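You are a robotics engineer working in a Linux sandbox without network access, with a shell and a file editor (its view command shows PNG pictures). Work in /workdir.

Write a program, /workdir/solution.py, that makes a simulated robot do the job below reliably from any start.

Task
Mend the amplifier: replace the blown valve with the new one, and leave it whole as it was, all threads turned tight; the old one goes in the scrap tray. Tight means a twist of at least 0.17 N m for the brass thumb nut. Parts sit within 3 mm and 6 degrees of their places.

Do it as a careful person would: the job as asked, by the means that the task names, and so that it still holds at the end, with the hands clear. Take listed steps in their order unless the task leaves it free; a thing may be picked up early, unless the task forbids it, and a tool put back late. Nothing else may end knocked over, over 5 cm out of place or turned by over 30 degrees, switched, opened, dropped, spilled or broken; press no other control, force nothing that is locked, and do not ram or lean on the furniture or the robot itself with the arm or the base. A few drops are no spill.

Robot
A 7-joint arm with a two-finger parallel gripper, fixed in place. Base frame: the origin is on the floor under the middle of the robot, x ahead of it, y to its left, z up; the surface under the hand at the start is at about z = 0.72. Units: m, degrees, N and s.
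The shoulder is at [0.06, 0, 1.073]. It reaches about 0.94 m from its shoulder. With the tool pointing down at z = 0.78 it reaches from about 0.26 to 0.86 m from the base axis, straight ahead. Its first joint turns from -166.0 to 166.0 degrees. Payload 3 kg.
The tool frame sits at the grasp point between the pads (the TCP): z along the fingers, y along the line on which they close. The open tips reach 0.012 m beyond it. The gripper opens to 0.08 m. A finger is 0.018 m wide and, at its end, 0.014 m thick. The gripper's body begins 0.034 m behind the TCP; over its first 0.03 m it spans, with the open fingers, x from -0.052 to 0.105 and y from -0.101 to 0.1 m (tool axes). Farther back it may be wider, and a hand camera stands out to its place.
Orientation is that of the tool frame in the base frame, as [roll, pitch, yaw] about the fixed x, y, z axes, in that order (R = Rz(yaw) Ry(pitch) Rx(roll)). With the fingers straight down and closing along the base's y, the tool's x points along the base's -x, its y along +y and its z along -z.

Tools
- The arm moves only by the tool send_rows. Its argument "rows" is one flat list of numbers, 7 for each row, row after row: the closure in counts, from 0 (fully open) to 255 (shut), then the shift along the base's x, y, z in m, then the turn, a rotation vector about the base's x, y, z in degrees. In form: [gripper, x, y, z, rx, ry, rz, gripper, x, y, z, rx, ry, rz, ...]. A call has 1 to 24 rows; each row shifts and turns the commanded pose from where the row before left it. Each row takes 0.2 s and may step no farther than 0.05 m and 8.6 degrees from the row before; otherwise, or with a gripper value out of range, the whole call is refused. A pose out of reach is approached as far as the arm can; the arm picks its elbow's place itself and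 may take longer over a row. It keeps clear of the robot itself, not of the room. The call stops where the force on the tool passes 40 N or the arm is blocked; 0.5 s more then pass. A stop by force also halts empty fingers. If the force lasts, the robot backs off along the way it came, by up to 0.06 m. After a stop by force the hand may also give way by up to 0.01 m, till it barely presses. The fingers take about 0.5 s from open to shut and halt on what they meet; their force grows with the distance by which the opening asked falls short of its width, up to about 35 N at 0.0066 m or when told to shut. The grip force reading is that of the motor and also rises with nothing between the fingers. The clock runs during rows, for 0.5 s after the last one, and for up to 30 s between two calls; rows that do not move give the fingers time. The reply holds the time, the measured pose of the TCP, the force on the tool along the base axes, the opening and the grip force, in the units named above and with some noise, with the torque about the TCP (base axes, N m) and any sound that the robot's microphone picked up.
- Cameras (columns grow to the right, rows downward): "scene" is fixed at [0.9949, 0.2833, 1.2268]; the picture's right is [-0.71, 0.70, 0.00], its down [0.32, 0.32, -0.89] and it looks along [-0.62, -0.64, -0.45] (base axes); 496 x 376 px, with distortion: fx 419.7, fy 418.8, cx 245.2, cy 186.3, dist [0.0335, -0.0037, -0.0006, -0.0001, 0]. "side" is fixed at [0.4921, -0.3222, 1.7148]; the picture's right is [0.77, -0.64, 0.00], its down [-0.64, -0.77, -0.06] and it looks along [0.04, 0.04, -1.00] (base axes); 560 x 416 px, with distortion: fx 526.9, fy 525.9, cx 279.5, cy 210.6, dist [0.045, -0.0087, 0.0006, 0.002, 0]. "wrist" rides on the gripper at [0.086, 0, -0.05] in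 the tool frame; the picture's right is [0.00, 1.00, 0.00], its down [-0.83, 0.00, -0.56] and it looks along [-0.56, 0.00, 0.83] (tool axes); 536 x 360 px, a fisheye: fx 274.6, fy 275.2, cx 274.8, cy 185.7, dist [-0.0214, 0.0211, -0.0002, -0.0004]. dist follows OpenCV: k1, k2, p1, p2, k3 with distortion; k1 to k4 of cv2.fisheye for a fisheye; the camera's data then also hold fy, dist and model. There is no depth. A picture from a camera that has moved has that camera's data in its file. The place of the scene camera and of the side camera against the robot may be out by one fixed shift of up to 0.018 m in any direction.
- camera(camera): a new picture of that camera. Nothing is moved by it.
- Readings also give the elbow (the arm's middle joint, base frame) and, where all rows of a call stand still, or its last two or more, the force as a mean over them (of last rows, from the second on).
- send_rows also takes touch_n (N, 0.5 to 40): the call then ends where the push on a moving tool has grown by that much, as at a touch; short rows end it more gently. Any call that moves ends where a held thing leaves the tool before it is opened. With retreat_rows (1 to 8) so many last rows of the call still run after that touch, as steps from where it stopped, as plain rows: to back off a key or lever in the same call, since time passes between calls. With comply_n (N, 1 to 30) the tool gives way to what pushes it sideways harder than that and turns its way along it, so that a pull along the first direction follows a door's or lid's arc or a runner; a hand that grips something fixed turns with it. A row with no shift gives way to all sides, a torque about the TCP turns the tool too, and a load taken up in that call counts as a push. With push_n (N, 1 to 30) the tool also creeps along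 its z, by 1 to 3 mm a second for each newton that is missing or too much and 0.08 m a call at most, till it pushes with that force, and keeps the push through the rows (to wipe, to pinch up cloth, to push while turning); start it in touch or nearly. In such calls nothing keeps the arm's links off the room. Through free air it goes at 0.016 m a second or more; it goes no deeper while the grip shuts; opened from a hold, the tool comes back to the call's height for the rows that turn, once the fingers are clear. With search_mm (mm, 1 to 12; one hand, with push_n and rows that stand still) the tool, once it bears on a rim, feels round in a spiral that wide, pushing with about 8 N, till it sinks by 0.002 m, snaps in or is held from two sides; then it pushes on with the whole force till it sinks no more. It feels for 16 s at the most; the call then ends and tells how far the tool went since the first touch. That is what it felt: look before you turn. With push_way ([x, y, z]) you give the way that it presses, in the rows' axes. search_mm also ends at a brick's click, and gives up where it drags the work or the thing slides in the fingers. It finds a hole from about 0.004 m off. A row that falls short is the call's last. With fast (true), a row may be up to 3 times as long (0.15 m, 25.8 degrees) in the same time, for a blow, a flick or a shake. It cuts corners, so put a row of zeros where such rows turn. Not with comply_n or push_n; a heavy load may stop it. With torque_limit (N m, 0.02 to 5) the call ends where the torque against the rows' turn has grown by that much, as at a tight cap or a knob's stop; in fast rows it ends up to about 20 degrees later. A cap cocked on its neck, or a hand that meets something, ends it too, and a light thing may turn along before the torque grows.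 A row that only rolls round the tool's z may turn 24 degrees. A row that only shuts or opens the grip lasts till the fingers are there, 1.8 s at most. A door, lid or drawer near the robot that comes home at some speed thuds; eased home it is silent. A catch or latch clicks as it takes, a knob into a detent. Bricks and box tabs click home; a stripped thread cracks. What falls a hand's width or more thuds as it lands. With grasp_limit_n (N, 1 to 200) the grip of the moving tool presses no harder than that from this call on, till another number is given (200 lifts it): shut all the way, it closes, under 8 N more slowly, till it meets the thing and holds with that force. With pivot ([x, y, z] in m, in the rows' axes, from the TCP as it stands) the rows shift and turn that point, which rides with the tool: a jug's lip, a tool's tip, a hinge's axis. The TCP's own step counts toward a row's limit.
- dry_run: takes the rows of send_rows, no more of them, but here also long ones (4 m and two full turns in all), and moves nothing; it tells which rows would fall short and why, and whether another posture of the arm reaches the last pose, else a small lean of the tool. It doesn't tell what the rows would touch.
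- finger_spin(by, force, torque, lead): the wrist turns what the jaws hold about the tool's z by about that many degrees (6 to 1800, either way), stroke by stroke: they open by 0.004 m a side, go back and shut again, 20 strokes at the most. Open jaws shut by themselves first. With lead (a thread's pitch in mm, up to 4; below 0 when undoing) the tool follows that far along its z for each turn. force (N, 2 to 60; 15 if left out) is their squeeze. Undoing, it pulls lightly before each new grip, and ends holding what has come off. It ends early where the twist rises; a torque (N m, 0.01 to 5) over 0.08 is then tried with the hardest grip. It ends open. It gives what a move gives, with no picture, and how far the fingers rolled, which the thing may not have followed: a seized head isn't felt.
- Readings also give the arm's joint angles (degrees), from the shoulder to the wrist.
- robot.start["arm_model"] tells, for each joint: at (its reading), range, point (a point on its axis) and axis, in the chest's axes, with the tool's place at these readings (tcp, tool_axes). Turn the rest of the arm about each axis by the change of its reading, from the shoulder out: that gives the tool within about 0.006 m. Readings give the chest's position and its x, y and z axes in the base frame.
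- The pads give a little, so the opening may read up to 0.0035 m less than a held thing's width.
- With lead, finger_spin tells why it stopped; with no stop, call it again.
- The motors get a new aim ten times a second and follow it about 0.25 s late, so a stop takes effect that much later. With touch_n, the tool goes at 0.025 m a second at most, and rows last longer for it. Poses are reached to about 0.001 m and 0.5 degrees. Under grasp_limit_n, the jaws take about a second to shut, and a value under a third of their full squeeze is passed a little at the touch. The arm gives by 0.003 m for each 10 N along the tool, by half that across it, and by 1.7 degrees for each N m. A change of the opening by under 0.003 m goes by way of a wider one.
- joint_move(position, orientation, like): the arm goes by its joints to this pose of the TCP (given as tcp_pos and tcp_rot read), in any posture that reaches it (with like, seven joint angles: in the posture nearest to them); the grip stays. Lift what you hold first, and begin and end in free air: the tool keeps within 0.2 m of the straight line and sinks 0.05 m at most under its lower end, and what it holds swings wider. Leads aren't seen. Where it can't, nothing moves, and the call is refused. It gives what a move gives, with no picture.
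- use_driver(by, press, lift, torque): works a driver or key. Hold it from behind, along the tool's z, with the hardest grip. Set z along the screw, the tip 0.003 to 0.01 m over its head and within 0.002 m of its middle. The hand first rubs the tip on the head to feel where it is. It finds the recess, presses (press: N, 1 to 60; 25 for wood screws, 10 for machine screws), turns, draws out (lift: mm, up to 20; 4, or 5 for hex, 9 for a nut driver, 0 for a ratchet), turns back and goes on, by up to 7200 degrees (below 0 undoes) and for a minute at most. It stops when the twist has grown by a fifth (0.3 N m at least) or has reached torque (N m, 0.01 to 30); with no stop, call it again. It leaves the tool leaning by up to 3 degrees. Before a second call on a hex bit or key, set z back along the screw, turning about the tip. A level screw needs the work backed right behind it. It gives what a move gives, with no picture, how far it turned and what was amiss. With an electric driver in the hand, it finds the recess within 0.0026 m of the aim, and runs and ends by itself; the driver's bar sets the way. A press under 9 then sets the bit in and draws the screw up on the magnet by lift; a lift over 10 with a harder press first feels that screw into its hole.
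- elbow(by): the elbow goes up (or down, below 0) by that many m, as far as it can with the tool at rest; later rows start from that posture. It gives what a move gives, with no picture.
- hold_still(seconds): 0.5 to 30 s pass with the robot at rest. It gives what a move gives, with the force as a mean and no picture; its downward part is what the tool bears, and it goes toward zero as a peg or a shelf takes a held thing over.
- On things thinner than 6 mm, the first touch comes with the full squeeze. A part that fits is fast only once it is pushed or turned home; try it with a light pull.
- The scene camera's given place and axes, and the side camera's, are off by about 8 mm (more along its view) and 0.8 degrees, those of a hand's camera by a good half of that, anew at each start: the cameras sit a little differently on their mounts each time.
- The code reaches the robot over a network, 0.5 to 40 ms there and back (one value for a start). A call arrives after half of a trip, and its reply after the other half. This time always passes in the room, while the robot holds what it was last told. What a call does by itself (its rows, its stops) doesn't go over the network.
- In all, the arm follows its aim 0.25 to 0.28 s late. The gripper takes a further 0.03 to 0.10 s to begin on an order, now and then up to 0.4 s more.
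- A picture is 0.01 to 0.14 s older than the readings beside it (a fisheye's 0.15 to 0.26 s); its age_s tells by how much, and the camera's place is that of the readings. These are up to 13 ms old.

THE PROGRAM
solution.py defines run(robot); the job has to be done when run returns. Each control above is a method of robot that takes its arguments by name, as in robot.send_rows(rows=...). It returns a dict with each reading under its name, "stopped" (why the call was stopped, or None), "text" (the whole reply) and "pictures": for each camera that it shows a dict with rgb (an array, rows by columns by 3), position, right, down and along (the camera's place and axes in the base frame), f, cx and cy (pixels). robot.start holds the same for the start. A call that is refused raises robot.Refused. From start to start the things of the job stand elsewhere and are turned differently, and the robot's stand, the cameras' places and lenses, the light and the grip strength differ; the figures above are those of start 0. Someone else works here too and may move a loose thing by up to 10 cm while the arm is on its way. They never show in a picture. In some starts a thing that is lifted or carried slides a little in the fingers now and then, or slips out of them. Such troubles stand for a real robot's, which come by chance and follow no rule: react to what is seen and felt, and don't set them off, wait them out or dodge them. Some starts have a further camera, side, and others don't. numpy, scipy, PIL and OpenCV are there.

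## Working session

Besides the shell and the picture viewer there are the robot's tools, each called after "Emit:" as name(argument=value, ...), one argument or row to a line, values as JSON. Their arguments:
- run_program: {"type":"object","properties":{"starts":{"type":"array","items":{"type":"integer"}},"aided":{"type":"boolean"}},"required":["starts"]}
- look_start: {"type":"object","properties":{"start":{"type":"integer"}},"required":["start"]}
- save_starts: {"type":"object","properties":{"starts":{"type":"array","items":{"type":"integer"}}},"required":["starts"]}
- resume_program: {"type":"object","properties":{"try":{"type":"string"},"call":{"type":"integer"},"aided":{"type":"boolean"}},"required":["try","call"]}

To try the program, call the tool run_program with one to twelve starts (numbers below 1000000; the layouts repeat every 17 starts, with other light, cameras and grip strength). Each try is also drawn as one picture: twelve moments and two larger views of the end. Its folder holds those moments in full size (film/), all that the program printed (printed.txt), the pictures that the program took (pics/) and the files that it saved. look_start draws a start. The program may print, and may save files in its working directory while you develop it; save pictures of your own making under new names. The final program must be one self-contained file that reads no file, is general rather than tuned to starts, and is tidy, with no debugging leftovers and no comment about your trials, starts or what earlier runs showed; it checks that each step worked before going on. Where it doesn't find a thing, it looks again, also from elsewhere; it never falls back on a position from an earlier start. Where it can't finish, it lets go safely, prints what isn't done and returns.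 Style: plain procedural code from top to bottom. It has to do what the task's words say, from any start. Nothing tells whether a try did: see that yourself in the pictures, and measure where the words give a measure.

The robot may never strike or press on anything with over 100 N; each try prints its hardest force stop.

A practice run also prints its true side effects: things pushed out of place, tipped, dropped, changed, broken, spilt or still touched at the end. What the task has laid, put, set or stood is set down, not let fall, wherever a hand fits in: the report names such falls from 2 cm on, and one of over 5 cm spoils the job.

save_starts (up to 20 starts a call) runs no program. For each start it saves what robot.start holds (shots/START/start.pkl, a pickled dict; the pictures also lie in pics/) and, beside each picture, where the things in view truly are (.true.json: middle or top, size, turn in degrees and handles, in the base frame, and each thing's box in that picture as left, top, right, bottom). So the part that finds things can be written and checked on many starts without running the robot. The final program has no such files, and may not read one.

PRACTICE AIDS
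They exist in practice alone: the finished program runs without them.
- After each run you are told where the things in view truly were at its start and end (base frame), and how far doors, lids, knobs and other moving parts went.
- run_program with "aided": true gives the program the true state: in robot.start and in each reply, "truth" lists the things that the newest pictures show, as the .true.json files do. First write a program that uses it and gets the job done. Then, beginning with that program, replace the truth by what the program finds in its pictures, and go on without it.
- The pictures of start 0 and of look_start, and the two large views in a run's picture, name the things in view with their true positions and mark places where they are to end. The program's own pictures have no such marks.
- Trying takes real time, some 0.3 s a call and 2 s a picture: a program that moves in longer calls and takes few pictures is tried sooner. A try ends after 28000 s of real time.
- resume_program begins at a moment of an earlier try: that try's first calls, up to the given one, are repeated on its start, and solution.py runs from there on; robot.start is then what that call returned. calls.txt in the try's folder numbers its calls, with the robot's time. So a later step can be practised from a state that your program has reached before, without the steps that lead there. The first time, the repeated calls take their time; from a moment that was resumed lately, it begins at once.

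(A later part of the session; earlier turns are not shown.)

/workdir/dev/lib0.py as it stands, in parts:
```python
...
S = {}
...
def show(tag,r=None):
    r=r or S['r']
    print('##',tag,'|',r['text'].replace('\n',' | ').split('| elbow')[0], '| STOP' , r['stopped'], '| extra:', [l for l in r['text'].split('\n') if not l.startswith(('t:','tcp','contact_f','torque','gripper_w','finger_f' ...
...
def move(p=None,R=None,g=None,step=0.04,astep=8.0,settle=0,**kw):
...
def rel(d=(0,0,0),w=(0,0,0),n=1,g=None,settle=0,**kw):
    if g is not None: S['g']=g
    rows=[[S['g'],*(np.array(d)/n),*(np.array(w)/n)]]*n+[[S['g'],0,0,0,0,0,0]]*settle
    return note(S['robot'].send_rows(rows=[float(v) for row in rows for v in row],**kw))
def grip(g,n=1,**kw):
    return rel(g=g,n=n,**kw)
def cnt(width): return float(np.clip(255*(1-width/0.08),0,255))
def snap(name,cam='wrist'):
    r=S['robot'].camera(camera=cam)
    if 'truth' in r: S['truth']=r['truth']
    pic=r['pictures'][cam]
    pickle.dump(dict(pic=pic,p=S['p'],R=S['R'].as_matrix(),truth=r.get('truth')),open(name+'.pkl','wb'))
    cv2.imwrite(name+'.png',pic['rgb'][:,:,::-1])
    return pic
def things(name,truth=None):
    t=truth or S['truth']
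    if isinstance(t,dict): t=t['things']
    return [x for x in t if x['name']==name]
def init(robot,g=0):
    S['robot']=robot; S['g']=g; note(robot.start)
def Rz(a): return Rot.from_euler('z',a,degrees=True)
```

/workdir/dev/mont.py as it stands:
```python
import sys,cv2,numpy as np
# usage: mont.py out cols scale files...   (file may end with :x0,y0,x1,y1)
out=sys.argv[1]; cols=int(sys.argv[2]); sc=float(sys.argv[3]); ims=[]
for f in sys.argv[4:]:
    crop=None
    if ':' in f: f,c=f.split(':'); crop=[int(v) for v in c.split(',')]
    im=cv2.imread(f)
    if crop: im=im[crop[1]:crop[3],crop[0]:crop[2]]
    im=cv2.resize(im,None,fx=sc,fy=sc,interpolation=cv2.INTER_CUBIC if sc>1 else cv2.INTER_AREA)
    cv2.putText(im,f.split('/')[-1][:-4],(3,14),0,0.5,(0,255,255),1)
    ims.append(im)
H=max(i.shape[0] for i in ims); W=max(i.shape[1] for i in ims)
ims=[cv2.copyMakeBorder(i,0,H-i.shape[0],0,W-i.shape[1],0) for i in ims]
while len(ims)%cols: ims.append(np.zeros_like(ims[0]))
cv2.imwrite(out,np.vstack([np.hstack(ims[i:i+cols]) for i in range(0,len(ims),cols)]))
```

View /workdir/tmp/v.png

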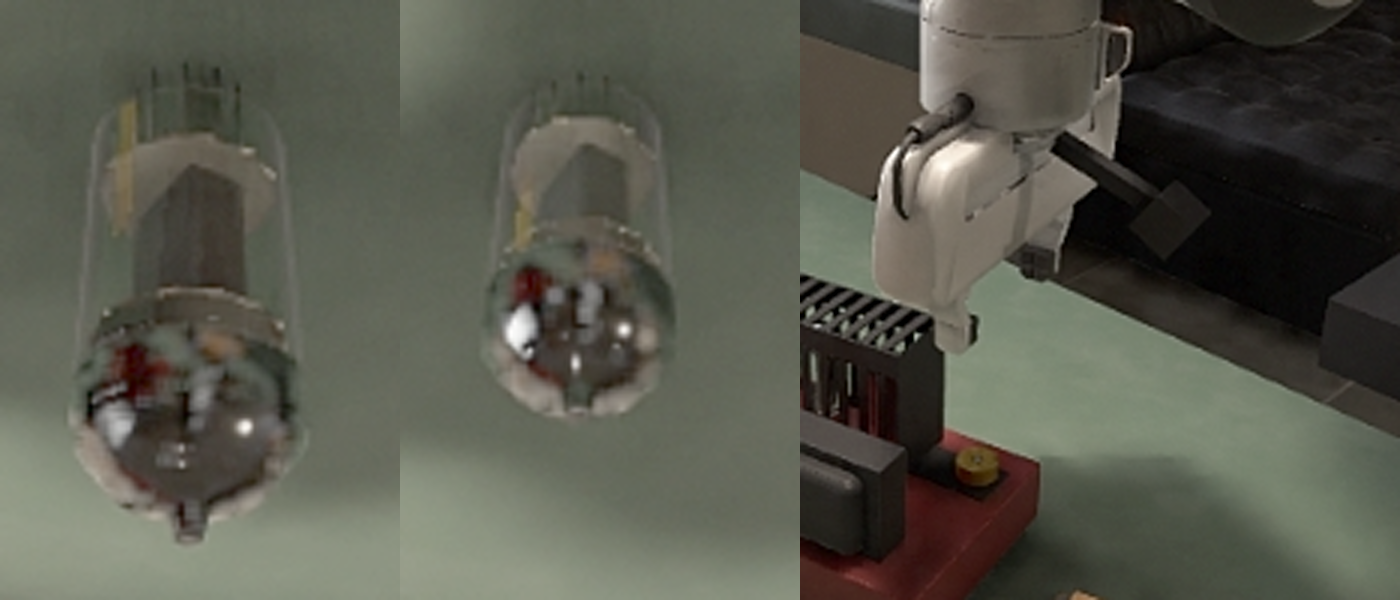

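Emit:
run_program(
  starts=[0],
  aided=true,
)

```text
start 0: the program ran to its end; ended at 12 s after 12 calls; force stops 0; side effects: none; picture: runs/003_start0/film.png
truly, at the start (base frame, m): practice amplifier middle [0.621, -0.231, 0.775], turned -76.0 degrees; valve cage middle [0.592, -0.238, 0.812], turned -76.0 degrees; tall output valve middle [0.593, -0.242, 0.807], turned -76.0 degrees; tall output valve middle [0.602, -0.281, 0.807], turned -76.0 degrees; new valve middle [0.684, -0.026, 0.748], turned -18.0 degrees; valve shield middle [0.581, -0.195, 0.799], turned -76.0 degrees; brass thumb nut middle [0.566, -0.135, 0.777], turned -76.0 degrees; brass thumb nut middle [0.617, -0.341, 0.777], turned -76.0 degrees; blown valve middle [0.581, -0.195, 0.797], turned -76.0 degrees; scrap tray top [0.587, -0.484, 0.724], turned 3.0 degrees
truly, at the end (base frame, m): practice amplifier middle [0.621, -0.231, 0.775], turned -76.0 degrees; valve cage middle [0.592, -0.238, 0.812], turned -76.0 degrees; tall output valve middle [0.593, -0.242, 0.807], turned -76.0 degrees; tall output valve middle [0.602, -0.281, 0.807], turned -76.0 degrees; new valve middle [0.684, -0.026, 0.748], turned -18.0 degrees; valve shield middle [0.581, -0.195, 0.799], turned -76.0 degrees; brass thumb nut middle [0.566, -0.135, 0.777], turned -76.0 degrees; brass thumb nut middle [0.617, -0.341, 0.777], turned -76.0 degrees; blown valve middle [0.581, -0.195, 0.797], turned -76.0 degrees; scrap tray top [0.587, -0.484, 0.724], turned 3.0 degrees; spare valve holder middle [0.594, -0.016, 0.733], turned -74.0 degrees; scrap tray middle [0.587, -0.484, 0.734], turned 3.0 degrees; pickup leaflet middle [0.954, 0.105, 0.853], turned -90.0 degrees
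## down | t: 5.0 | tcp_pos: [0.5561, -0.0934, 0.7989] | tcp_rot: [-179.7, -0.1, 104.0] | contact_force: [-0.2, -0.2, -0.3] | torque: [0.0, 0.0, 0.03] | gripper_width: 0.0401 | finger_force: 0.1 | joint angles: [-14.5, 22.9, 3.4, 135.3, -3.7, 22.2, 68.0]  | STOP None | extra: ["joints allow a turn about the tool's z of: [100.0, -320.0]"]
[-1.490e-01  1.000e-04  7.989e-01]
## touch | t: 7.1 | tcp_pos: [0.5623, -0.1229, 0.8004] | tcp_rot: [-179.7, 0.2, 103.9] | contact_force: [-1.6, 1.4, 1.0] | torque: [-0.17, -0.05, -0.05] | gripper_width: 0.0401 | finger_force: 0.1 | joint angles: [-16.6, 23.9, 2.6, 133.0, -3.4, 23.3, 64.9]  | STOP stopped in row 2: the force on the tool changed by as much as was asked; the commanded pose now lies on the row's line, as far along as the tool got | extra: ["joints allow a turn about the tool's z of: [100.0, -310.0]", "stopped in row 2: the force on the tool changed by as much as was asked; the commanded pose now lies on the row's line, as far along as the tool got"]
[-0.1189 -0.001   0.8004]
## down | t: 9.2 | tcp_pos: [0.5558, -0.0925, 0.7905] | tcp_rot: [179.9, -0.2, 103.9] | contact_force: [0.0, 0.1, -0.2] | torque: [0.01, 0.01, -0.02] | gripper_width: 0.0401 | finger_force: 0.2 | joint angles: [-14.1, 24.1, 3.1, 135.4, -3.0, 20.5, 67.6]  | STOP None | extra: ["joints allow a turn about the tool's z of: [100.0, -320.0]"]
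[-1.499e-01  1.000e-04  7.905e-01]
## touch | t: 11.3 | tcp_pos: [0.5626, -0.1226, 0.7901] | tcp_rot: [179.8, 0.0, 103.8] | contact_force: [-0.9, 0.9, 0.4] | torque: [-0.12, -0.04, -0.03] | gripper_width: 0.0401 | finger_force: 0.0 | joint angles: [-16.5, 25.4, 2.5, 132.9, -2.6, 21.6, 64.3]  | STOP stopped in row 2: the force on the tool changed by as much as was asked; the commanded pose now lies on the row's line, as far along as the tool got | extra: ["joints allow a turn about the tool's z of: [100.0, -310.0]", "stopped in row 2: the force on the tool changed by as much as was asked; the commanded pose now lies on the row's line, as far along as the tool got"]
[-1.191e-01 -6.000e-04  7.901e-01]
```

```bash
cd /workdir; d=runs/003_start0; python3 dev/mont.py tmp/v.png 2 3 $d/t79.png:170,100,420,330 $d/u79.png:130,20,380,250; python3 dev/mont.py tmp/w.png 3 4 shots/8/pics/000_scene.png:190,0,290,90 shots/1/pics/000_scene.png:270,20,370,110 shots/7/pics/000_scene.png:300,0,400,90
```

```text
(no output)
```

View /workdir/tmp/v.png

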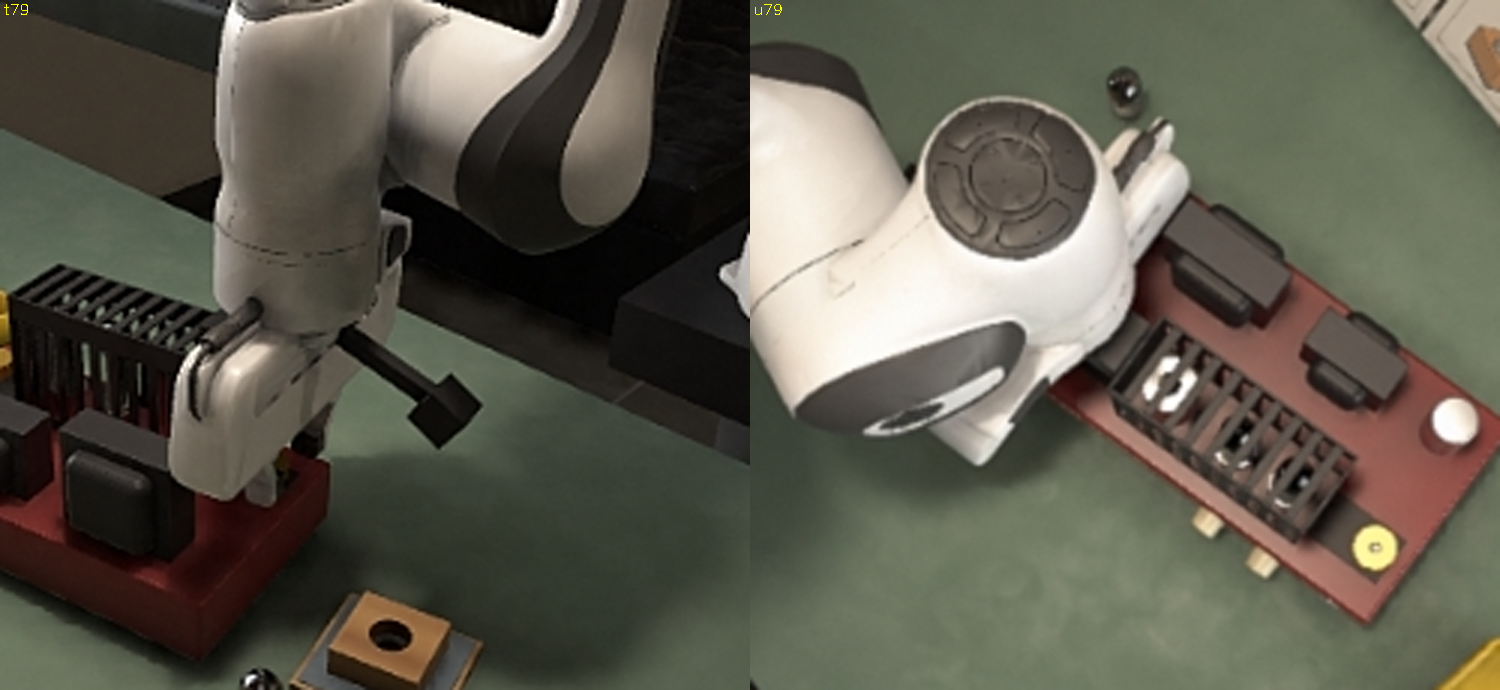

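View /workdir/tmp/w.png

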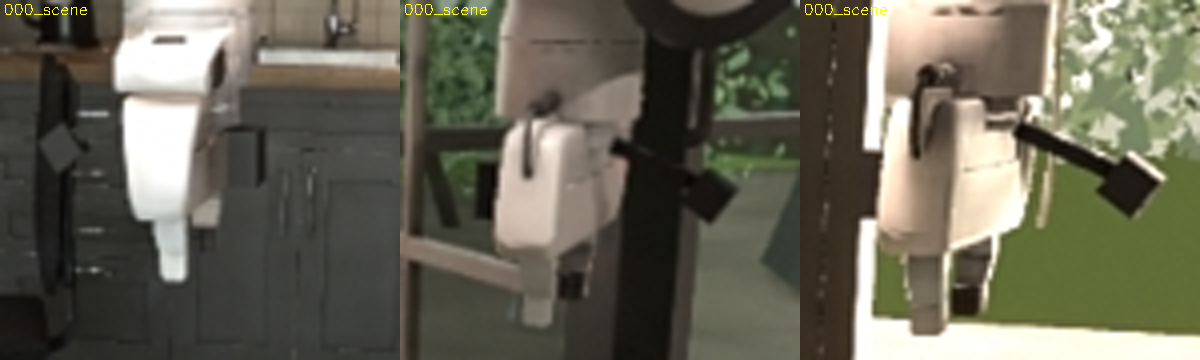

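```bash
cd /workdir; cat > dev/cam.py <<'EOF'
import numpy as np, cv2, pickle, json
from scipy.spatial.transform import Rotation as Rot
from scipy.optimize import least_squares
def axes(pic):
    M=np.array([pic['right'],pic['down'],pic['along']],float).T
    u,_,vt=np.linalg.svd(M); return u@vt
def corrected(pic,e=None):
    C=np.array(pic['position'],float); M=axes(pic)
    if e is not None:
        C=C+M@e[:3]; M=M@Rot.from_rotvec(e[3:6]).as_matrix()
    return C,M
def project(pic,P,e=None):
    C,M=corrected(pic,e); q=(np.asarray(P,float)-C)@M; k=pic['dist']
    if pic['model']=='fisheye':
        r=np.hypot(q[...,0],q[...,1])+1e-12; t=np.arctan2(r,q[...,2]); t2=t*t
        s=t*(1+t2*(k[0]+t2*(k[1]+t2*(k[2]+t2*k[3]))))/r
        x,y=q[...,0]*s,q[...,1]*s
    else:
        a,b=q[...,0]/q[...,2],q[...,1]/q[...,2]; r2=a*a+b*b; s=1+k[0]*r2+k[1]*r2*r2+k[4]*r2**3
        x=a*s+2*k[2]*a*b+k[3]*(r2+2*a*a); y=b*s+k[2]*(r2+2*b*b)+2*k[3]*a*b
    return np.stack([pic['f']*x+pic['cx'],pic['fy']*y+pic['cy']],-1)
def rays(pic,uv,e=None):
    C,M=corrected(pic,e); uv=np.asarray(uv,float); k=pic['dist']
    x=(uv[...,0]-pic['cx'])/pic['f']; y=(uv[...,1]-pic['cy'])/pic['fy']; r=np.hypot(x,y)+1e-12
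    if pic['model']=='fisheye':
        t=r.copy()
        for _ in range(8):
            t2=t*t; t=r/(1+t2*(k[0]+t2*(k[1]+t2*(k[2]+t2*k[3]))))
        d=np.stack([x/r*np.sin(t),y/r*np.sin(t),np.cos(t)],-1)
    else:
        a,b=x.copy(),y.copy()
        for _ in range(8):
            r2=a*a+b*b; s=1+k[0]*r2+k[1]*r2*r2
            a,b=(x-2*k[2]*a*b-k[3]*(r2+2*a*a))/s,(y-k[2]*(r2+2*b*b)-2*k[3]*a*b)/s
        d=np.stack([a,b,np.ones_like(a)],-1); d/=np.linalg.norm(d,axis=-1,keepdims=True)
    return C,d@M.T
def onplane(pic,uv,z,e=None):
    C,d=rays(pic,uv,e); return C+d*((z-C[2])/d[...,2:3])
def ortho(pic,c,yaw,z,x0,x1,y0,y1,res,e=None):
    xs=np.arange(x0,x1,res); ys=np.arange(y1,y0,-res); X,Y=np.meshgrid(xs,ys)
    a=np.radians(yaw); P=np.stack([c[0]+X*np.cos(a)-Y*np.sin(a),c[1]+X*np.sin(a)+Y*np.cos(a),np.full_like(X,z)],-1)
    uv=project(pic,P,e).astype(np.float32)
    return cv2.remap(pic['rgb'],uv[...,0],uv[...,1],cv2.INTER_CUBIC)
def load(f): return pickle.load(open(f,'rb'))
def gam(im,g=0.55): return (255*(im/255.)**g).astype(np.uint8)
EOF
cat > tmp/a.py <<'EOF'
import sys; sys.path.insert(0,'/workdir/dev')
from cam import *
d='runs/002_start0/'
c=np.array([0.5915,-0.238,0]); yaw=-76
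A=lambda x,y,z: c+Rot.from_euler('z',yaw,degrees=True).apply([x,y,z])
obs={'a_over':[('L',(569/1.5,152/1.5)),('R',(242/1.5,153.5/1.5))],'a_nutL':[('L',((1214-804)/1.5,236/1.5))],'a_nutR':[('R',(408/1.5,(770-540)/1.5))],'a_nutL2':[('L',((1213-804)/1.5,(789-540)/1.5))]}
pics={k:load(d+k+'.pkl')['pic'] for k in obs}
def res(e):
    o=[]
    for k,v in obs.items():
        for n,uv in v: o+=list(project(pics[k],A(-0.106 if n=='L' else 0.106,0,0.784),e)-(np.array(uv)-0.17))
    return np.r_[o,e[:3]/0.004*0.5,e[3:]/0.007*0.5]
r=least_squares(res,np.zeros(6)); e=r.x; print(e,r.fun)
def box(x0,x1,y0,y1,z0,z1):
    V=[[x,y,z] for x in (x0,x1) for y in (y0,y1) for z in (z0,z1)]
    return [(V[i],V[j]) for i in range(8) for j in range(i) if bin(i^j).count('1')==1]
def circ(x,y,z,r): 
    t=np.linspace(0,2*np.pi,25); P=[[x+r*np.cos(a),y+r*np.sin(a),z] for a in t]; return list(zip(P,P[1:]))
E=box(-.13,.13,-.038,.11,.722,.768)+box(-.066,.066,-.026,.026,.768,.856)+box(-.12,.12,-.014,.014,.768,.77)+box(-.095,-.025,.06,.088,.768,.83)+box(0.005,.06,.062,.088,.768,.818)+circ(.1,.08,.818,.013)+circ(-.106,0,.784,.012)+circ(.106,0,.784,.012)
out=[]
for k in obs:
    im=cv2.resize(gam(pics[k]['rgb'][:,:,::-1]),None,fx=1.6,fy=1.6,interpolation=cv2.INTER_CUBIC)
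    for a,b in E:
        P=np.array([A(*(np.array(a)+(np.array(b)-a)*t)) for t in np.linspace(0,1,12)])
        uv=(project(pics[k],P,e)+.5)*1.6-.5
        cv2.polylines(im,[np.round(uv*16).astype(np.int32)],False,(0,255,255),1,cv2.LINE_AA,4)
    out.append(im[40:500])
cv2.imwrite('tmp/v.png',np.vstack([np.hstack(out[:2]),np.hstack(out[2:])]))
EOF
python3 tmp/a.py
```

```text
[-0.00102636  0.00128207 -0.00273218  0.01483564  0.01413664  0.00874864] [-0.13435308 -0.98439794  1.01096826 -0.76045417 -0.05382601 -1.25656886
  0.32314438  0.07264229 -0.85503064  2.50556757 -0.12829468  0.1602585
 -0.34152232  1.05968872  1.00976033  0.6249027 ]
```

View /workdir/tmp/v.png

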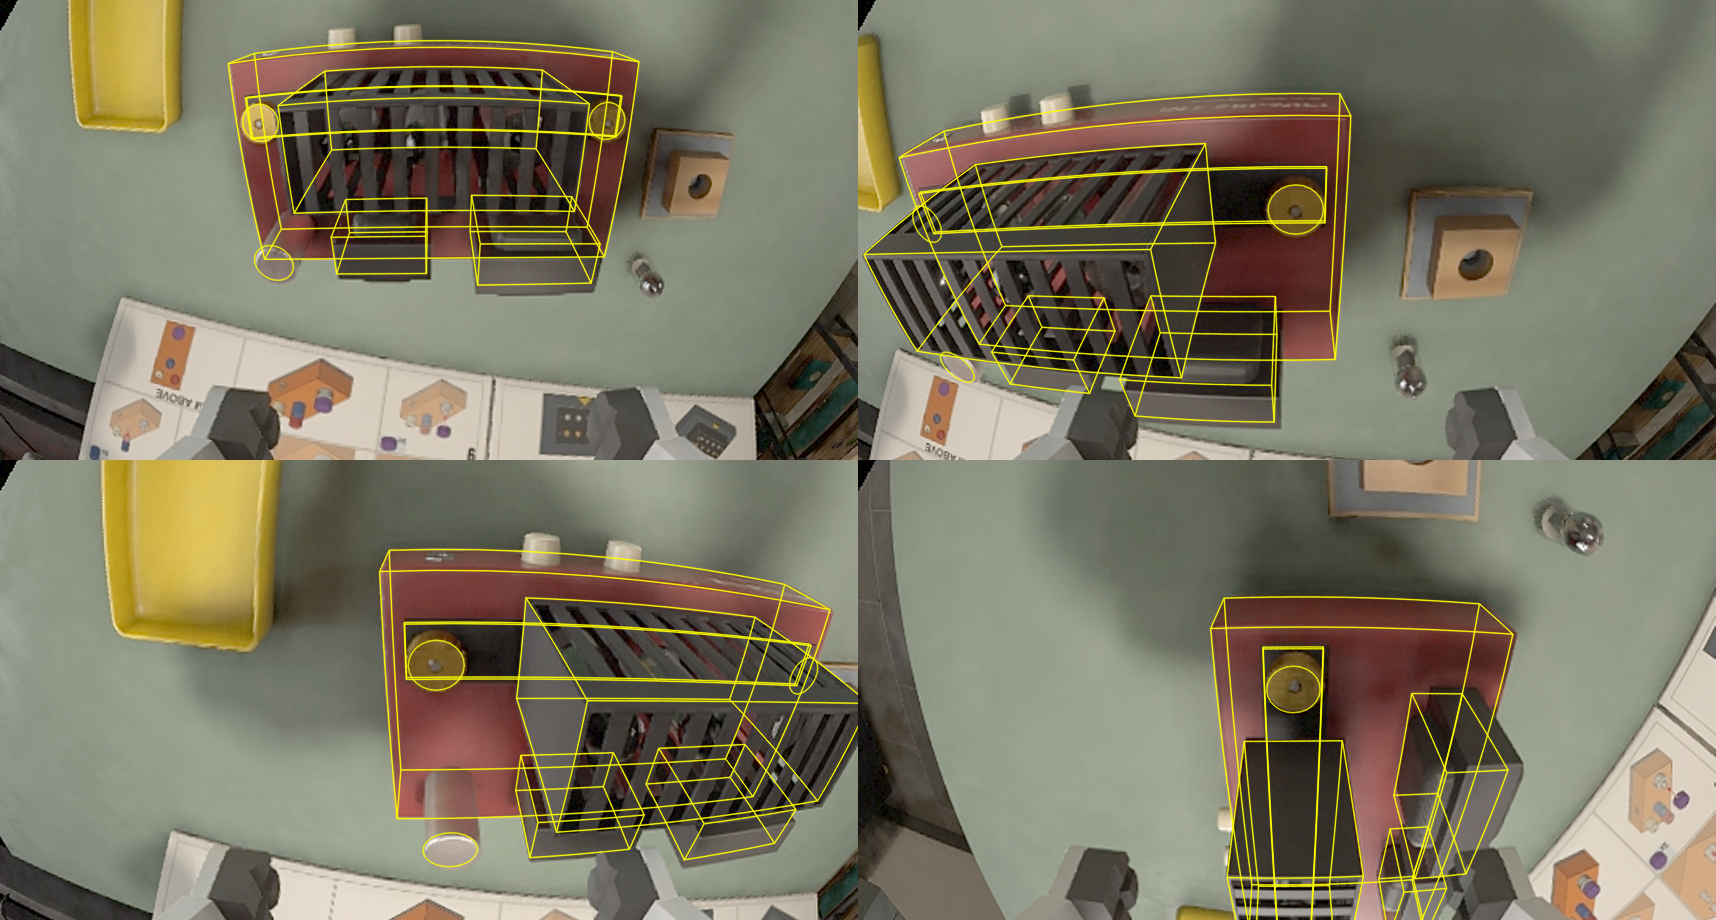

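```bash
cd /workdir; cat > dev/geo.py <<'EOF'
import numpy as np
from scipy.spatial.transform import Rotation as Rot
def down(yaw,tilt=0.0,roll=0.0):
    return Rot.from_euler('z',yaw,degrees=True)*Rot.from_euler('y',tilt,degrees=True)*Rot.from_euler('x',roll,degrees=True)*Rot.from_euler('xyz',[180,0,180],degrees=True)
def boxpts(x0,x1,y0,y1,z0,z1,s=0.005):
    g=[np.linspace(a,b,max(2,int((b-a)/s)+1)) for a,b in ((x0,x1),(y0,y1),(z0,z1))]
    P=np.stack(np.meshgrid(*g),-1).reshape(-1,3)
    m=(P[:,0]==x0)|(P[:,0]==x1)|(P[:,1]==y0)|(P[:,1]==y1)|(P[:,2]==z0)|(P[:,2]==z1)
    return P[m]
HAND={'body':boxpts(-.032,.032,-.103,.103,-.105,-.034),'box':boxpts(-.053,-.03,-.025,.025,-.09,-.04),'cam':boxpts(.067,.105,-.015,.015,-.069,-.031),'stalk':boxpts(.03,.07,-.005,.005,-.1,-.06),'wrist':boxpts(-.047,.047,-.047,.047,-.25,-.105)}
OB={'chassis':(-.13,.13,-.04,.112,.72,.768),'cage':(-.066,.066,-.026,.026,.768,.856),'big':(-.098,-.026,.05,.105,.768,.83),'small':(.004,.06,.05,.104,.768,.818),'cap':(.087,.113,.067,.093,.768,.82),'table':(-1,1,-1,1,.6,.72)}
def clear(p,R,skip=()):
    best=(9,'')
    for h,P in HAND.items():
        W=R.apply(P)+p
        for o,b in OB.items():
            if o in skip: continue
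            lo=np.array(b[::2]); hi=np.array(b[1::2]); d=np.maximum(lo-W,W-hi)
            dist=(np.linalg.norm(np.maximum(d,0),axis=1)+np.minimum(d.max(1),0)).min()
            if dist<best[0]: best=(dist,h+'/'+o)
    return best
if __name__=='__main__':
  for side in (-1,1):
    for mode,tilts in (('A',(15,20,25,30,35)),('B',(35,40,45,50,60))):
        for t in tilts:
            s=''
            for psi in range(-90,91,15):
                # psi>0: hand leans toward the front
                out=(180+psi) if side<0 else (-psi)
                R=down(out+180,-t) if mode=='A' else down(out,t)
                d,w=clear(np.array([side*.106,0,.787]),R)
                s+='%4d'%(d*1000)
            print(side,mode,t,s, np.round(R.apply([0,0,-1]),2))
EOF
python3 dev/geo.py
```

```text
-1 A 15  -25 -25 -18 -18 -14  -8  -3  -5  -7  -7 -16 -25 -25 [ 0.   -0.26  0.97]
-1 A 20  -24 -25 -21 -20 -14  -9  -1  -1  -3  -5 -14 -25 -24 [ 0.   -0.34  0.94]
-1 A 25  -25 -23 -25 -21 -15  -7   0   3   0  -2 -12 -23 -25 [ 0.   -0.42  0.91]
-1 A 30  -24 -20 -27 -21 -16  -8   1   8   5   0  -8 -20 -24 [-0.   -0.5   0.87]
-1 A 35  -23 -21 -27 -24 -15  -6   3  13   9   3  -5 -17 -23 [-0.   -0.57  0.82]
-1 B 35  -23 -21 -27 -24 -15  -6  -1  -2  -2   0  -5 -17 -23 [-0.   -0.57  0.82]
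-1 B 40  -24 -23 -26 -23 -16  -6   4   2   2   4  -2 -13 -24 [-0.   -0.64  0.77]
-1 B 45  -22 -26 -25 -24 -15  -5  10   8   8   9   0 -10 -22 [-0.   -0.71  0.71]
-1 B 50  -22 -27 -24 -25 -16  -4  13  15  14  14   2  -7 -20 [-0.   -0.77  0.64]
-1 B 60  -26 -21 -22 -25 -15  -1  21  14   9   8   8   0 -12 [-0.   -0.87  0.5 ]
1 A 15  -25 -25 -16  -7  -8  -5   0  -5  -7  -7 -16 -25 -25 [ 0.   -0.26  0.97]
1 A 20  -24 -25 -14  -5 -10  -4   0  -1  -3  -5 -14 -25 -24 [ 0.   -0.34  0.94]
1 A 25  -25 -23 -13  -6 -11  -5   2   3   0  -2 -12 -23 -25 [ 0.   -0.42  0.91]
1 A 30  -24 -20 -16  -9 -12  -6   1   8   5   0  -8 -20 -24 [ 0.   -0.5   0.87]
1 A 35  -23 -19 -18 -11 -11  -5   3  13   9   3  -5 -17 -23 [-0.   -0.57  0.82]
1 B 35  -23 -19 -18 -11 -11  -5  -1  -2  -2   0  -5 -17 -23 [ 0.   -0.57  0.82]
1 B 40  -24 -21 -18 -11 -12  -6   4   2   2   4  -2 -13 -24 [ 0.   -0.64  0.77]
1 B 45  -22 -22 -19 -10 -12  -5   6   8   8   9   0 -10 -22 [-0.   -0.71  0.71]
1 B 50  -20 -23 -21 -10 -11  -6   7  15  14  14   2  -7 -20 [-0.   -0.77  0.64]
1 B 60  -23 -18 -22 -10 -12  -5  11  14   9   8   8   0 -12 [-0.   -0.87  0.5 ]
```

```bash
cd /workdir; cat > dev/e3.py <<'EOF'
def run(robot):
    init(robot)
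    T=robot.start['truth']
    c=np.array([0.5915,-0.238,0]); yaw=-76
    A=lambda x,y,z: c+Rz(yaw).apply([x,y,z])
    for side in (-1,1):
        N=A(side*0.106,0,0.788)
        ori=lambda psi,t: down(yaw+((180+psi) if side<0 else -psi),t)
        move(N+[0,0,0.2],down(yaw+90),g=cnt(0.038))
        move(N+[0,0,0.15],ori(20,45))
        move(N-ori(20,45).apply([0,0,0.05])+[0,0,0.03],ori(20,45))
        move(N,ori(20,45),touch_n=3); show('at')
        snap('n%d'%side); snap('ns%d'%side,'scene')
        for t in (35,45,55):
            move(N,ori(20,t),astep=3,touch_n=3)
            if S['r']['stopped']: show('tilt'); continue
            for end in (-50,100):
                move(N,ori(end,t),astep=3,touch_n=3)
                u=Rz(-yaw).apply(S['R'].apply([0,0,-1]))
                print(side,t,'psi',round(np.degrees(np.arctan2(-u[1],side*u[0])),1),'err',np.round(S['p']-N,4),S['r']['contact_force'],S['r']['torque'],S['r']['joint angles'],(S['r']['stopped'] or '')[:60])
                move(N,ori(20,t),astep=6)
        move(N,ori(20,45))
        move(N-ori(20,45).apply([0,0,0.05])+[0,0,0.03],ori(20,45))
        move(N+[0,0,0.15],ori(20,45))
        move(N+[0,0,0.2],down(yaw+90))
EOF
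cat dev/lib0.py dev/e3.py > solution.py
```

```text
(no output)
```

Emit:
run_program(
  starts=[0],
  aided=true,
)

```text
start 0: the program ran to its end; ended at 116 s after 51 calls; force stops 0; side effects: none; picture: runs/004_start0/film.png
truly, at the start (base frame, m): practice amplifier middle [0.621, -0.231, 0.775], turned -76.0 degrees; valve cage middle [0.592, -0.238, 0.812], turned -76.0 degrees; tall output valve middle [0.593, -0.242, 0.807], turned -76.0 degrees; tall output valve middle [0.602, -0.281, 0.807], turned -76.0 degrees; new valve middle [0.684, -0.026, 0.748], turned -18.0 degrees; valve shield middle [0.581, -0.195, 0.799], turned -76.0 degrees; brass thumb nut middle [0.566, -0.135, 0.777], turned -76.0 degrees; brass thumb nut middle [0.617, -0.341, 0.777], turned -76.0 degrees; blown valve middle [0.581, -0.195, 0.797], turned -76.0 degrees; scrap tray top [0.587, -0.484, 0.724], turned 3.0 degrees
truly, at the end (base frame, m): practice amplifier middle [0.621, -0.231, 0.775], turned -76.0 degrees; valve cage middle [0.592, -0.238, 0.812], turned -76.0 degrees; tall output valve middle [0.593, -0.242, 0.807], turned -76.0 degrees; tall output valve middle [0.602, -0.28, 0.807], turned -76.0 degrees; new valve middle [0.684, -0.026, 0.748], turned -18.0 degrees; valve shield middle [0.581, -0.195, 0.799], turned -76.0 degrees; brass thumb nut middle [0.567, -0.135, 0.777], turned -76.0 degrees; brass thumb nut middle [0.617, -0.341, 0.777], turned -76.0 degrees; blown valve middle [0.581, -0.195, 0.797], turned -76.0 degrees; scrap tray top [0.587, -0.484, 0.724], turned 3.0 degrees; boom microphone middle [0.83, -0.47, 1.007], turned 90.0 degrees; scrap tray middle [0.587, -0.484, 0.734], turned 3.0 degrees;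 pedal leaflet middle [0.954, -0.32, 0.853], turned -90.0 degrees; spare valve holder middle [0.594, -0.016, 0.733], turned -74.0 degrees
, 0.7] [-0.01, -0.04, 0.01] [-8.8, 27.8, -0.4, 128.4, -68.6, 36.6, -40.9] stopped in row 12: the force on the tool changed by as much 
-1 35 psi 66.6 err [-0.001   0.0015 -0.0002] [0.3, 1.2, 0.7] [-0.09, 0.04, -0.08] [-44.5, 32.1, 24.2, 124.3, -163.4, 8.3, -35.7] stopped in row 18: the force on the tool changed by as much 
-1 45 psi -14.4 err [0.0003 0.0019 0.0004] [-1.2, 0.9, -0.1] [-0.02, -0.03, 0.02] [-21.3, 31.5, 17.1, 125.5, -78.0, 55.2, -30.5] stopped in row 14: the force on the tool changed by as much 
-1 45 psi 73.8 err [-0.0002  0.0012  0.    ] [-0.7, 1.0, 0.8] [-0.04, -0.01, 0.03] [-82.6, 51.8, 54.2, 130.2, -163.0, 20.8, -69.3] stopped in row 20: the force on the tool changed by as much 
-1 55 psi -19.0 err [-0.0007  0.0029 -0.0008] [0.1, -0.4, 0.1] [0.02, 0.02, -0.03] [-57.1, 61.9, 61.8, 121.7, -103.3, 102.0, -25.8] stopped in row 15: the force on the tool changed by as much 
-1 55 psi 57.4 err [0.0033 0.0021 0.0061] [0.2, -0.1, -1.3] [0.03, -0.03, 0.01] [-93.8, 66.4, 62.8, 139.7, -163.7, 47.8, -74.3] 
## at | t: 68.0 | tcp_pos: [0.6172, -0.3407, 0.7884] | tcp_rot: [179.9, -45.0, 83.9] | contact_force: [-0.4, -0.5, 0.5] | torque: [0.01, 0.01, -0.03] | gripper_width: 0.038 | finger_force: 0.0 | joint angles: [-82.5, 85.0, 67.6, 73.9, -32.8, 79.7, 71.9]  | STOP None | extra: ["joints allow a turn about the tool's z of: [70.0, -280.0]"]
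1 35 psi -10.5 err [-0.0006 -0.0001  0.0018] [-0.3, -0.4, -0.6] [0.0, -0.02, 0.01] [-69.3, 80.2, 62.1, 62.3, -40.3, 93.6, 47.3] stopped in row 13: the force on the tool changed by as much 
1 35 psi 66.1 err [ 0.0002 -0.0015 -0.0006] [0.1, -1.6, -1.5] [0.1, -0.01, 0.09] [-89.4, 66.4, 55.0, 106.4, -29.8, 28.7, 111.7] stopped in row 18: the force on the tool changed by as much 
1 45 psi -11.7 err [-0.0003 -0.0025  0.0006] [-0.6, -5.8, 5.5] [0.29, -0.59, -0.57] [-51.9, 87.0, 50.9, 29.3, -27.1, 111.8, 36.8] stopped in row 13: the force on the tool changed by as much 
1 45 psi 73.9 err [-0.0002 -0.0016  0.    ] [0.2, 0.6, -0.5] [-0.01, -0.02, 0.01] [-83.8, 58.4, 49.2, 111.3, 15.0, 17.2, 81.6] stopped in row 21: the force on the tool changed by as much 
1 55 psi -3.1 err [-0.0103  0.009   0.0013] [0.7, 0.6, -0.3] [-0.03, -0.02, 0.01] [-50.6, 87.1, 36.8, 26.6, -4.7, 115.0, 41.3] stopped in row 22: the force on the tool changed by as much 
1 55 psi 79.9 err [ 0.0008 -0.0018 -0.0007] [1.1, -0.2, -1.0] [-0.01, -0.02, 0.0] [-87.3, 62.6, 53.9, 111.6, 38.9, 13.8, 59.2] stopped in row 22: the force on the tool changed by as much
```

```bash
cd /workdir; cat > dev/lay.py <<'EOF'
import json,glob,numpy as np,pickle
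def layout(s):
    T={}
    for f in sorted(glob.glob(f'/workdir/shots/{s}/pics/*.true.json')):
        for t in json.load(open(f))['things']:
            T.setdefault(t['name'],[])
            if all(t.get('centre',t.get('top'))!=u.get('centre',u.get('top')) for u in T[t['name']]): T[t['name']].append(t)
    return T
EOF
cat > tmp/a.py <<'EOF'
import sys; sys.path.insert(0,'/workdir/dev')
from lay import *; from geo import *
def wd(p,R):
    u=R.apply([0,0,-1]); P=p+0.207*u-[0.06,0,1.073]; a=P@u; return np.hypot(a,np.linalg.norm(P-a*u)-0.088)
for s in range(17):
    T=layout(s); c=np.array(T['valve cage'][0]['centre']); c[2]=0; yaw=T['valve cage'][0]['yaw']; Z=Rot.from_euler('z',yaw,degrees=True)
    o='%2d '%s
    for side in (-1,1):
        N=c+Z.apply([side*.106,0,.787])
        for t,ps in ((20,(5,25,47)),(45,(0,30,50,65))):
            o+=' | '+' '.join('%3d'%(1000*wd(N,down(yaw+((180+p) if side<0 else -p),t))) for p in ps)
    print(o,' valve',np.round(Z.inv().apply(np.array(T['new valve'][0]['centre'])-c)[:2],3),'tray',np.round(Z.inv().apply(np.array(T['scrap tray'][0]['top'])-c)[:2],3))
EOF
python3 tmp/a.py
```

```text
 0  | 414 400 391 | 410 374 373 374 | 620 599 574 | 698 633 585 550  valve [-0.183  0.141] tray [ 0.237 -0.064]
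 1  | 362 353 350 | 348 336 339 335 | 625 608 584 | 714 658 611 574  valve [0.232 0.073] tray [ 0.272 -0.072]
 2  | 626 603 578 | 691 620 573 543 | 489 470 456 | 498 444 429 428  valve [-0.256 -0.089] tray [0.172 0.233]
 3  | 670 647 623 | 722 648 605 580 | 593 572 554 | 612 548 523 515  valve [-0.192 -0.081] tray [0.272 0.011]
 4  | 685 662 637 | 750 678 630 600 | 541 523 509 | 546 493 479 478  valve [-0.175 -0.156] tray [0.215 0.182]
 5  | 280 274 274 | 269 274 272 265 | 562 546 524 | 654 606 562 525  valve [0.019 0.265] tray [0.131 0.266]
 6  | 509 490 475 | 522 464 447 444 | 631 608 583 | 693 621 574 546  valve [-0.199  0.038] tray [0.266 0.056]
 7  | 594 571 548 | 641 568 528 507 | 553 531 512 | 583 515 484 472  valve [-0.247 -0.184] tray [0.246 0.043]
 8  | 617 595 570 | 688 619 571 539 | 454 436 425 | 458 410 400 401  valve [-0.185 -0.129] tray [0.198 0.234]
 9  | 475 454 436 | 502 437 411 403 | 547 524 500 | 603 530 487 462  valve [-0.147 -0.195] tray [0.242 0.027]
10  | 571 548 524 | 631 559 514 487 | 471 451 435 | 491 430 408 404  valve [-0.322  0.012] tray [0.215 0.146]
11  | 663 646 622 | 752 698 650 614 | 389 381 379 | 371 363 363 362  valve [-0.041 -0.158] tray [0.023 0.323]
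12  | 408 399 397 | 389 379 380 379 | 681 664 640 | 771 716 668 631  valve [-0.251  0.231] tray [ 0.199 -0.173]
13  | 687 664 642 | 727 655 616 597 | 660 638 617 | 688 619 587 574  valve [-0.229 -0.042] tray [0.244 0.027]
14  | 508 490 476 | 517 463 447 446 | 645 622 597 | 709 638 590 561  valve [-0.24   0.144] tray [0.235 0.012]
15  | 762 739 714 | 829 757 708 677 | 599 582 570 | 597 549 538 537  valve [-0.065 -0.127] tray [0.236 0.173]
16  | 426 412 405 | 417 386 386 386 | 645 625 600 | 726 662 613 578  valve [-0.018  0.232] tray [0.266 0.037]
```

```bash
cd /workdir; cat >> dev/lib0.py <<'EOF'
def brief(tag,ref=None):
    r=S['r']; ex=[l for l in r['text'].split('\n') if not l.startswith(('t:','tcp','contact_f','torque','gripper_w','finger_f','joint','elbow','chest'))]
    p=np.round((S['p']-ref)*1000,1) if ref is not None else S['p']
    print(tag,'t',r['t'],'p',p,'F',r['contact_force'],'T',r['torque'],'w',r['gripper_width'],r['finger_force'],'q',np.round(r['joint angles']).astype(int),[e[:110] for e in ex] or '')
def tr(name,cam='wrist',tag=None):
    if tag: snap(tag,cam)
    else:
        S['truth']=S['robot'].camera(camera=cam)['truth']
    print('    truth',[(t['centre'],t['yaw'],t['tilt']) for t in things(name)])
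EOF
cat > dev/e4.py <<'EOF'
def run(robot):
    init(robot)
    c=np.array([0.5915,-0.238,0]); yaw=-76
    A=lambda x,y,z: c+Rz(yaw).apply([x,y,z])
    side=-1
    N=A(side*0.106,0,0.787)
    ori=lambda psi,t: down(yaw+((180+psi) if side<0 else -psi)+180,-t)
    move(N+[0,0,0.2],down(yaw+90),g=cnt(0.036))
    move(N+[0,0,0.12],ori(8,22))
    move(N-ori(8,22).apply([0,0,0.03]),ori(8,22)); brief('pre',N); snap('pre')
    move(N,ori(8,22),touch_n=3); brief('at',N)
    for i in range(3):
        move(N,ori(8,22)); brief('corr',N)
    tr('brass thumb nut',tag='at')
    for k in range(8):
        grip(255); brief('grip',N)
        rel(w=(0,0,40),n=5,settle=2); brief('turn',N)
        tr('brass thumb nut',tag='k%d'%k)
        grip(cnt(0.034)); 
        rel(w=(0,0,-40),n=5); brief('back',N)
EOF
cat dev/lib0.py dev/e4.py > solution.py
```

```text
(no output)
```

Emit:
run_program(
  starts=[0],
  aided=true,
)

```text
start 0: the program ran to its end; ended at 55 s after 49 calls; force stops 0; side effects: none; picture: runs/005_start0/film.png
truly, at the start (base frame, m): practice amplifier middle [0.621, -0.231, 0.775], turned -76.0 degrees; valve cage middle [0.592, -0.238, 0.812], turned -76.0 degrees; tall output valve middle [0.593, -0.242, 0.807], turned -76.0 degrees; tall output valve middle [0.602, -0.281, 0.807], turned -76.0 degrees; new valve middle [0.684, -0.026, 0.748], turned -18.0 degrees; valve shield middle [0.581, -0.195, 0.799], turned -76.0 degrees; brass thumb nut middle [0.566, -0.135, 0.777], turned -76.0 degrees; brass thumb nut middle [0.617, -0.341, 0.777], turned -76.0 degrees; blown valve middle [0.581, -0.195, 0.797], turned -76.0 degrees; scrap tray top [0.587, -0.484, 0.724], turned 3.0 degrees
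truly, at the end (base frame, m): practice amplifier middle [0.621, -0.231, 0.775], turned -76.0 degrees; valve cage middle [0.591, -0.238, 0.812], turned -76.0 degrees; tall output valve middle [0.592, -0.242, 0.807], turned -76.0 degrees; tall output valve middle [0.602, -0.281, 0.807], turned -76.0 degrees; new valve middle [0.684, -0.026, 0.748], turned -18.0 degrees; valve shield middle [0.581, -0.195, 0.799], turned -76.0 degrees; brass thumb nut middle [0.566, -0.135, 0.778], turned -124.0 degrees; brass thumb nut middle [0.617, -0.341, 0.777], turned -76.0 degrees; blown valve middle [0.581, -0.195, 0.797], turned -76.0 degrees; scrap tray top [0.587, -0.484, 0.724], turned 3.0 degrees; spare valve holder middle [0.594, -0.016, 0.733], turned -74.0 degrees; scrap tray middle [0.587, -0.484, 0.734], turned 3.0 degrees; pedal leaflet middle [0.954, -0.32, 0.853], turned -90.0 degrees; pickup leaflet middle [0.954, 0.105, 0.853], turned -90.0 degrees
.0] T [-0.02, 0.0, 0.0] w 0.0236 35.2 q [  5  28 -21 134 -51  11 105] ['mean force: [-1.74, -0.73, 1.48]']
turn t 29.6 p [-0.1  0.2  0.7] F [-0.9, -3.1, 0.2] T [0.08, -0.08, -0.02] w 0.0228 34.8 q [  6  33 -31 132 -74 -12  86] ['mean force: [-1.45, -1.69, 1.27]']
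    truth [([0.566, -0.135, 0.777], 83.0, 0), ([0.617, -0.341, 0.777], -76.0, 0)]
back t 32.2 p [0.8 0.2 0.7] F [0.3, 0.1, 1.0] T [-0.02, 0.01, 0.02] w 0.0342 0.1 q [  5  28 -21 134 -50  11 104] 
grip t 33.1 p [ 0.4 -0.3  0.8] F [-1.7, -2.4, -0.4] T [0.04, -0.03, 0.01] w 0.0236 34.4 q [  5  28 -21 134 -50  11 104] ['mean force: [-1.75, -0.59, 0.39]']
turn t 35.1 p [ 0.2 -0.2  0.9] F [-0.5, -3.2, 0.4] T [0.11, -0.16, 0.01] w 0.0231 35.2 q [  5  32 -30 132 -73 -12  85] ['mean force: [-2.17, -0.86, 0.75]']
    truth [([0.566, -0.135, 0.778], 119.0, 0), ([0.617, -0.341, 0.777], -76.0, 0)]
back t 38.1 p [ 1.3 -0.5  0.5] F [0.1, -0.2, -0.9] T [0.03, 0.02, 0.0] w 0.034 0.0 q [  6  28 -22 134 -49  10 103] 
grip t 39.0 p [ 0.3 -0.9  0.3] F [-3.0, -1.9, 1.3] T [0.01, 0.09, -0.04] w 0.0235 35.2 q [  6  28 -22 134 -49  10 103] ['mean force: [-2.12, -0.53, 0.7]']
turn t 41.0 p [-0.1 -0.2  0.5] F [-1.0, -2.1, 2.2] T [-0.21, 0.2, 0.04] w 0.0233 34.5 q [  5  32 -30 133 -70 -12  83] ['mean force: [-0.34, -2.36, 1.35]']
    truth [([0.566, -0.135, 0.778], 155.0, 0), ([0.617, -0.341, 0.777], -76.0, 0)]
back t 43.9 p [1.6 0.3 1.1] F [-0.1, -0.3, 1.3] T [-0.03, 0.0, -0.02] w 0.0342 0.1 q [  7  28 -22 134 -49  10 103] 
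grip t 44.8 p [ 0.1 -0.5  0.7] F [-2.4, -1.3, 0.0] T [-0.03, 0.07, 0.0] w 0.0235 35.0 q [  7  28 -23 134 -49  10 103] ['mean force: [-2.48, -0.88, 0.51]']
turn t 46.8 p [ 0.2 -0.3  0.9] F [-2.2, -0.4, 2.5] T [-0.07, 0.13, 0.0] w 0.0236 35.2 q [  5  32 -29 133 -70 -12  82] ['mean force: [-2.05, -1.72, 0.42]']
    truth [([0.566, -0.135, 0.778], -165.0, 0), ([0.617, -0.341, 0.777], -76.0, 0)]
back t 49.4 p [0.8 0.5 0.5] F [0.9, -0.6, 0.0] T [0.0, 0.01, 0.03] w 0.0334 0.1 q [  6  28 -22 134 -49  10 104] 
grip t 50.3 p [-0.1  0.   0.2] F [-1.9, -1.2, -0.6] T [0.0, -0.02, 0.01] w 0.0239 35.2 q [  7  28 -22 134 -50  10 104] ['mean force: [-2.19, -0.51, -0.07]']
turn t 52.3 p [-0.1 -0.1  0.3] F [-3.0, 0.3, 2.3] T [-0.03, 0.05, 0.01] w 0.0239 35.0 q [  6  32 -30 133 -71 -12  84] ['mean force: [-2.02, -0.82, 0.64]']
    truth [([0.566, -0.135, 0.778], -124.0, 0), ([0.617, -0.341, 0.777], -76.0, 0)]
back t 55.4 p [0.9 0.4 0.5] F [-0.2, 0.8, 0.2] T [-0.02, 0.01, -0.01] w 0.0341 0.1 q [  6  28 -22 134 -49  10 104]
```

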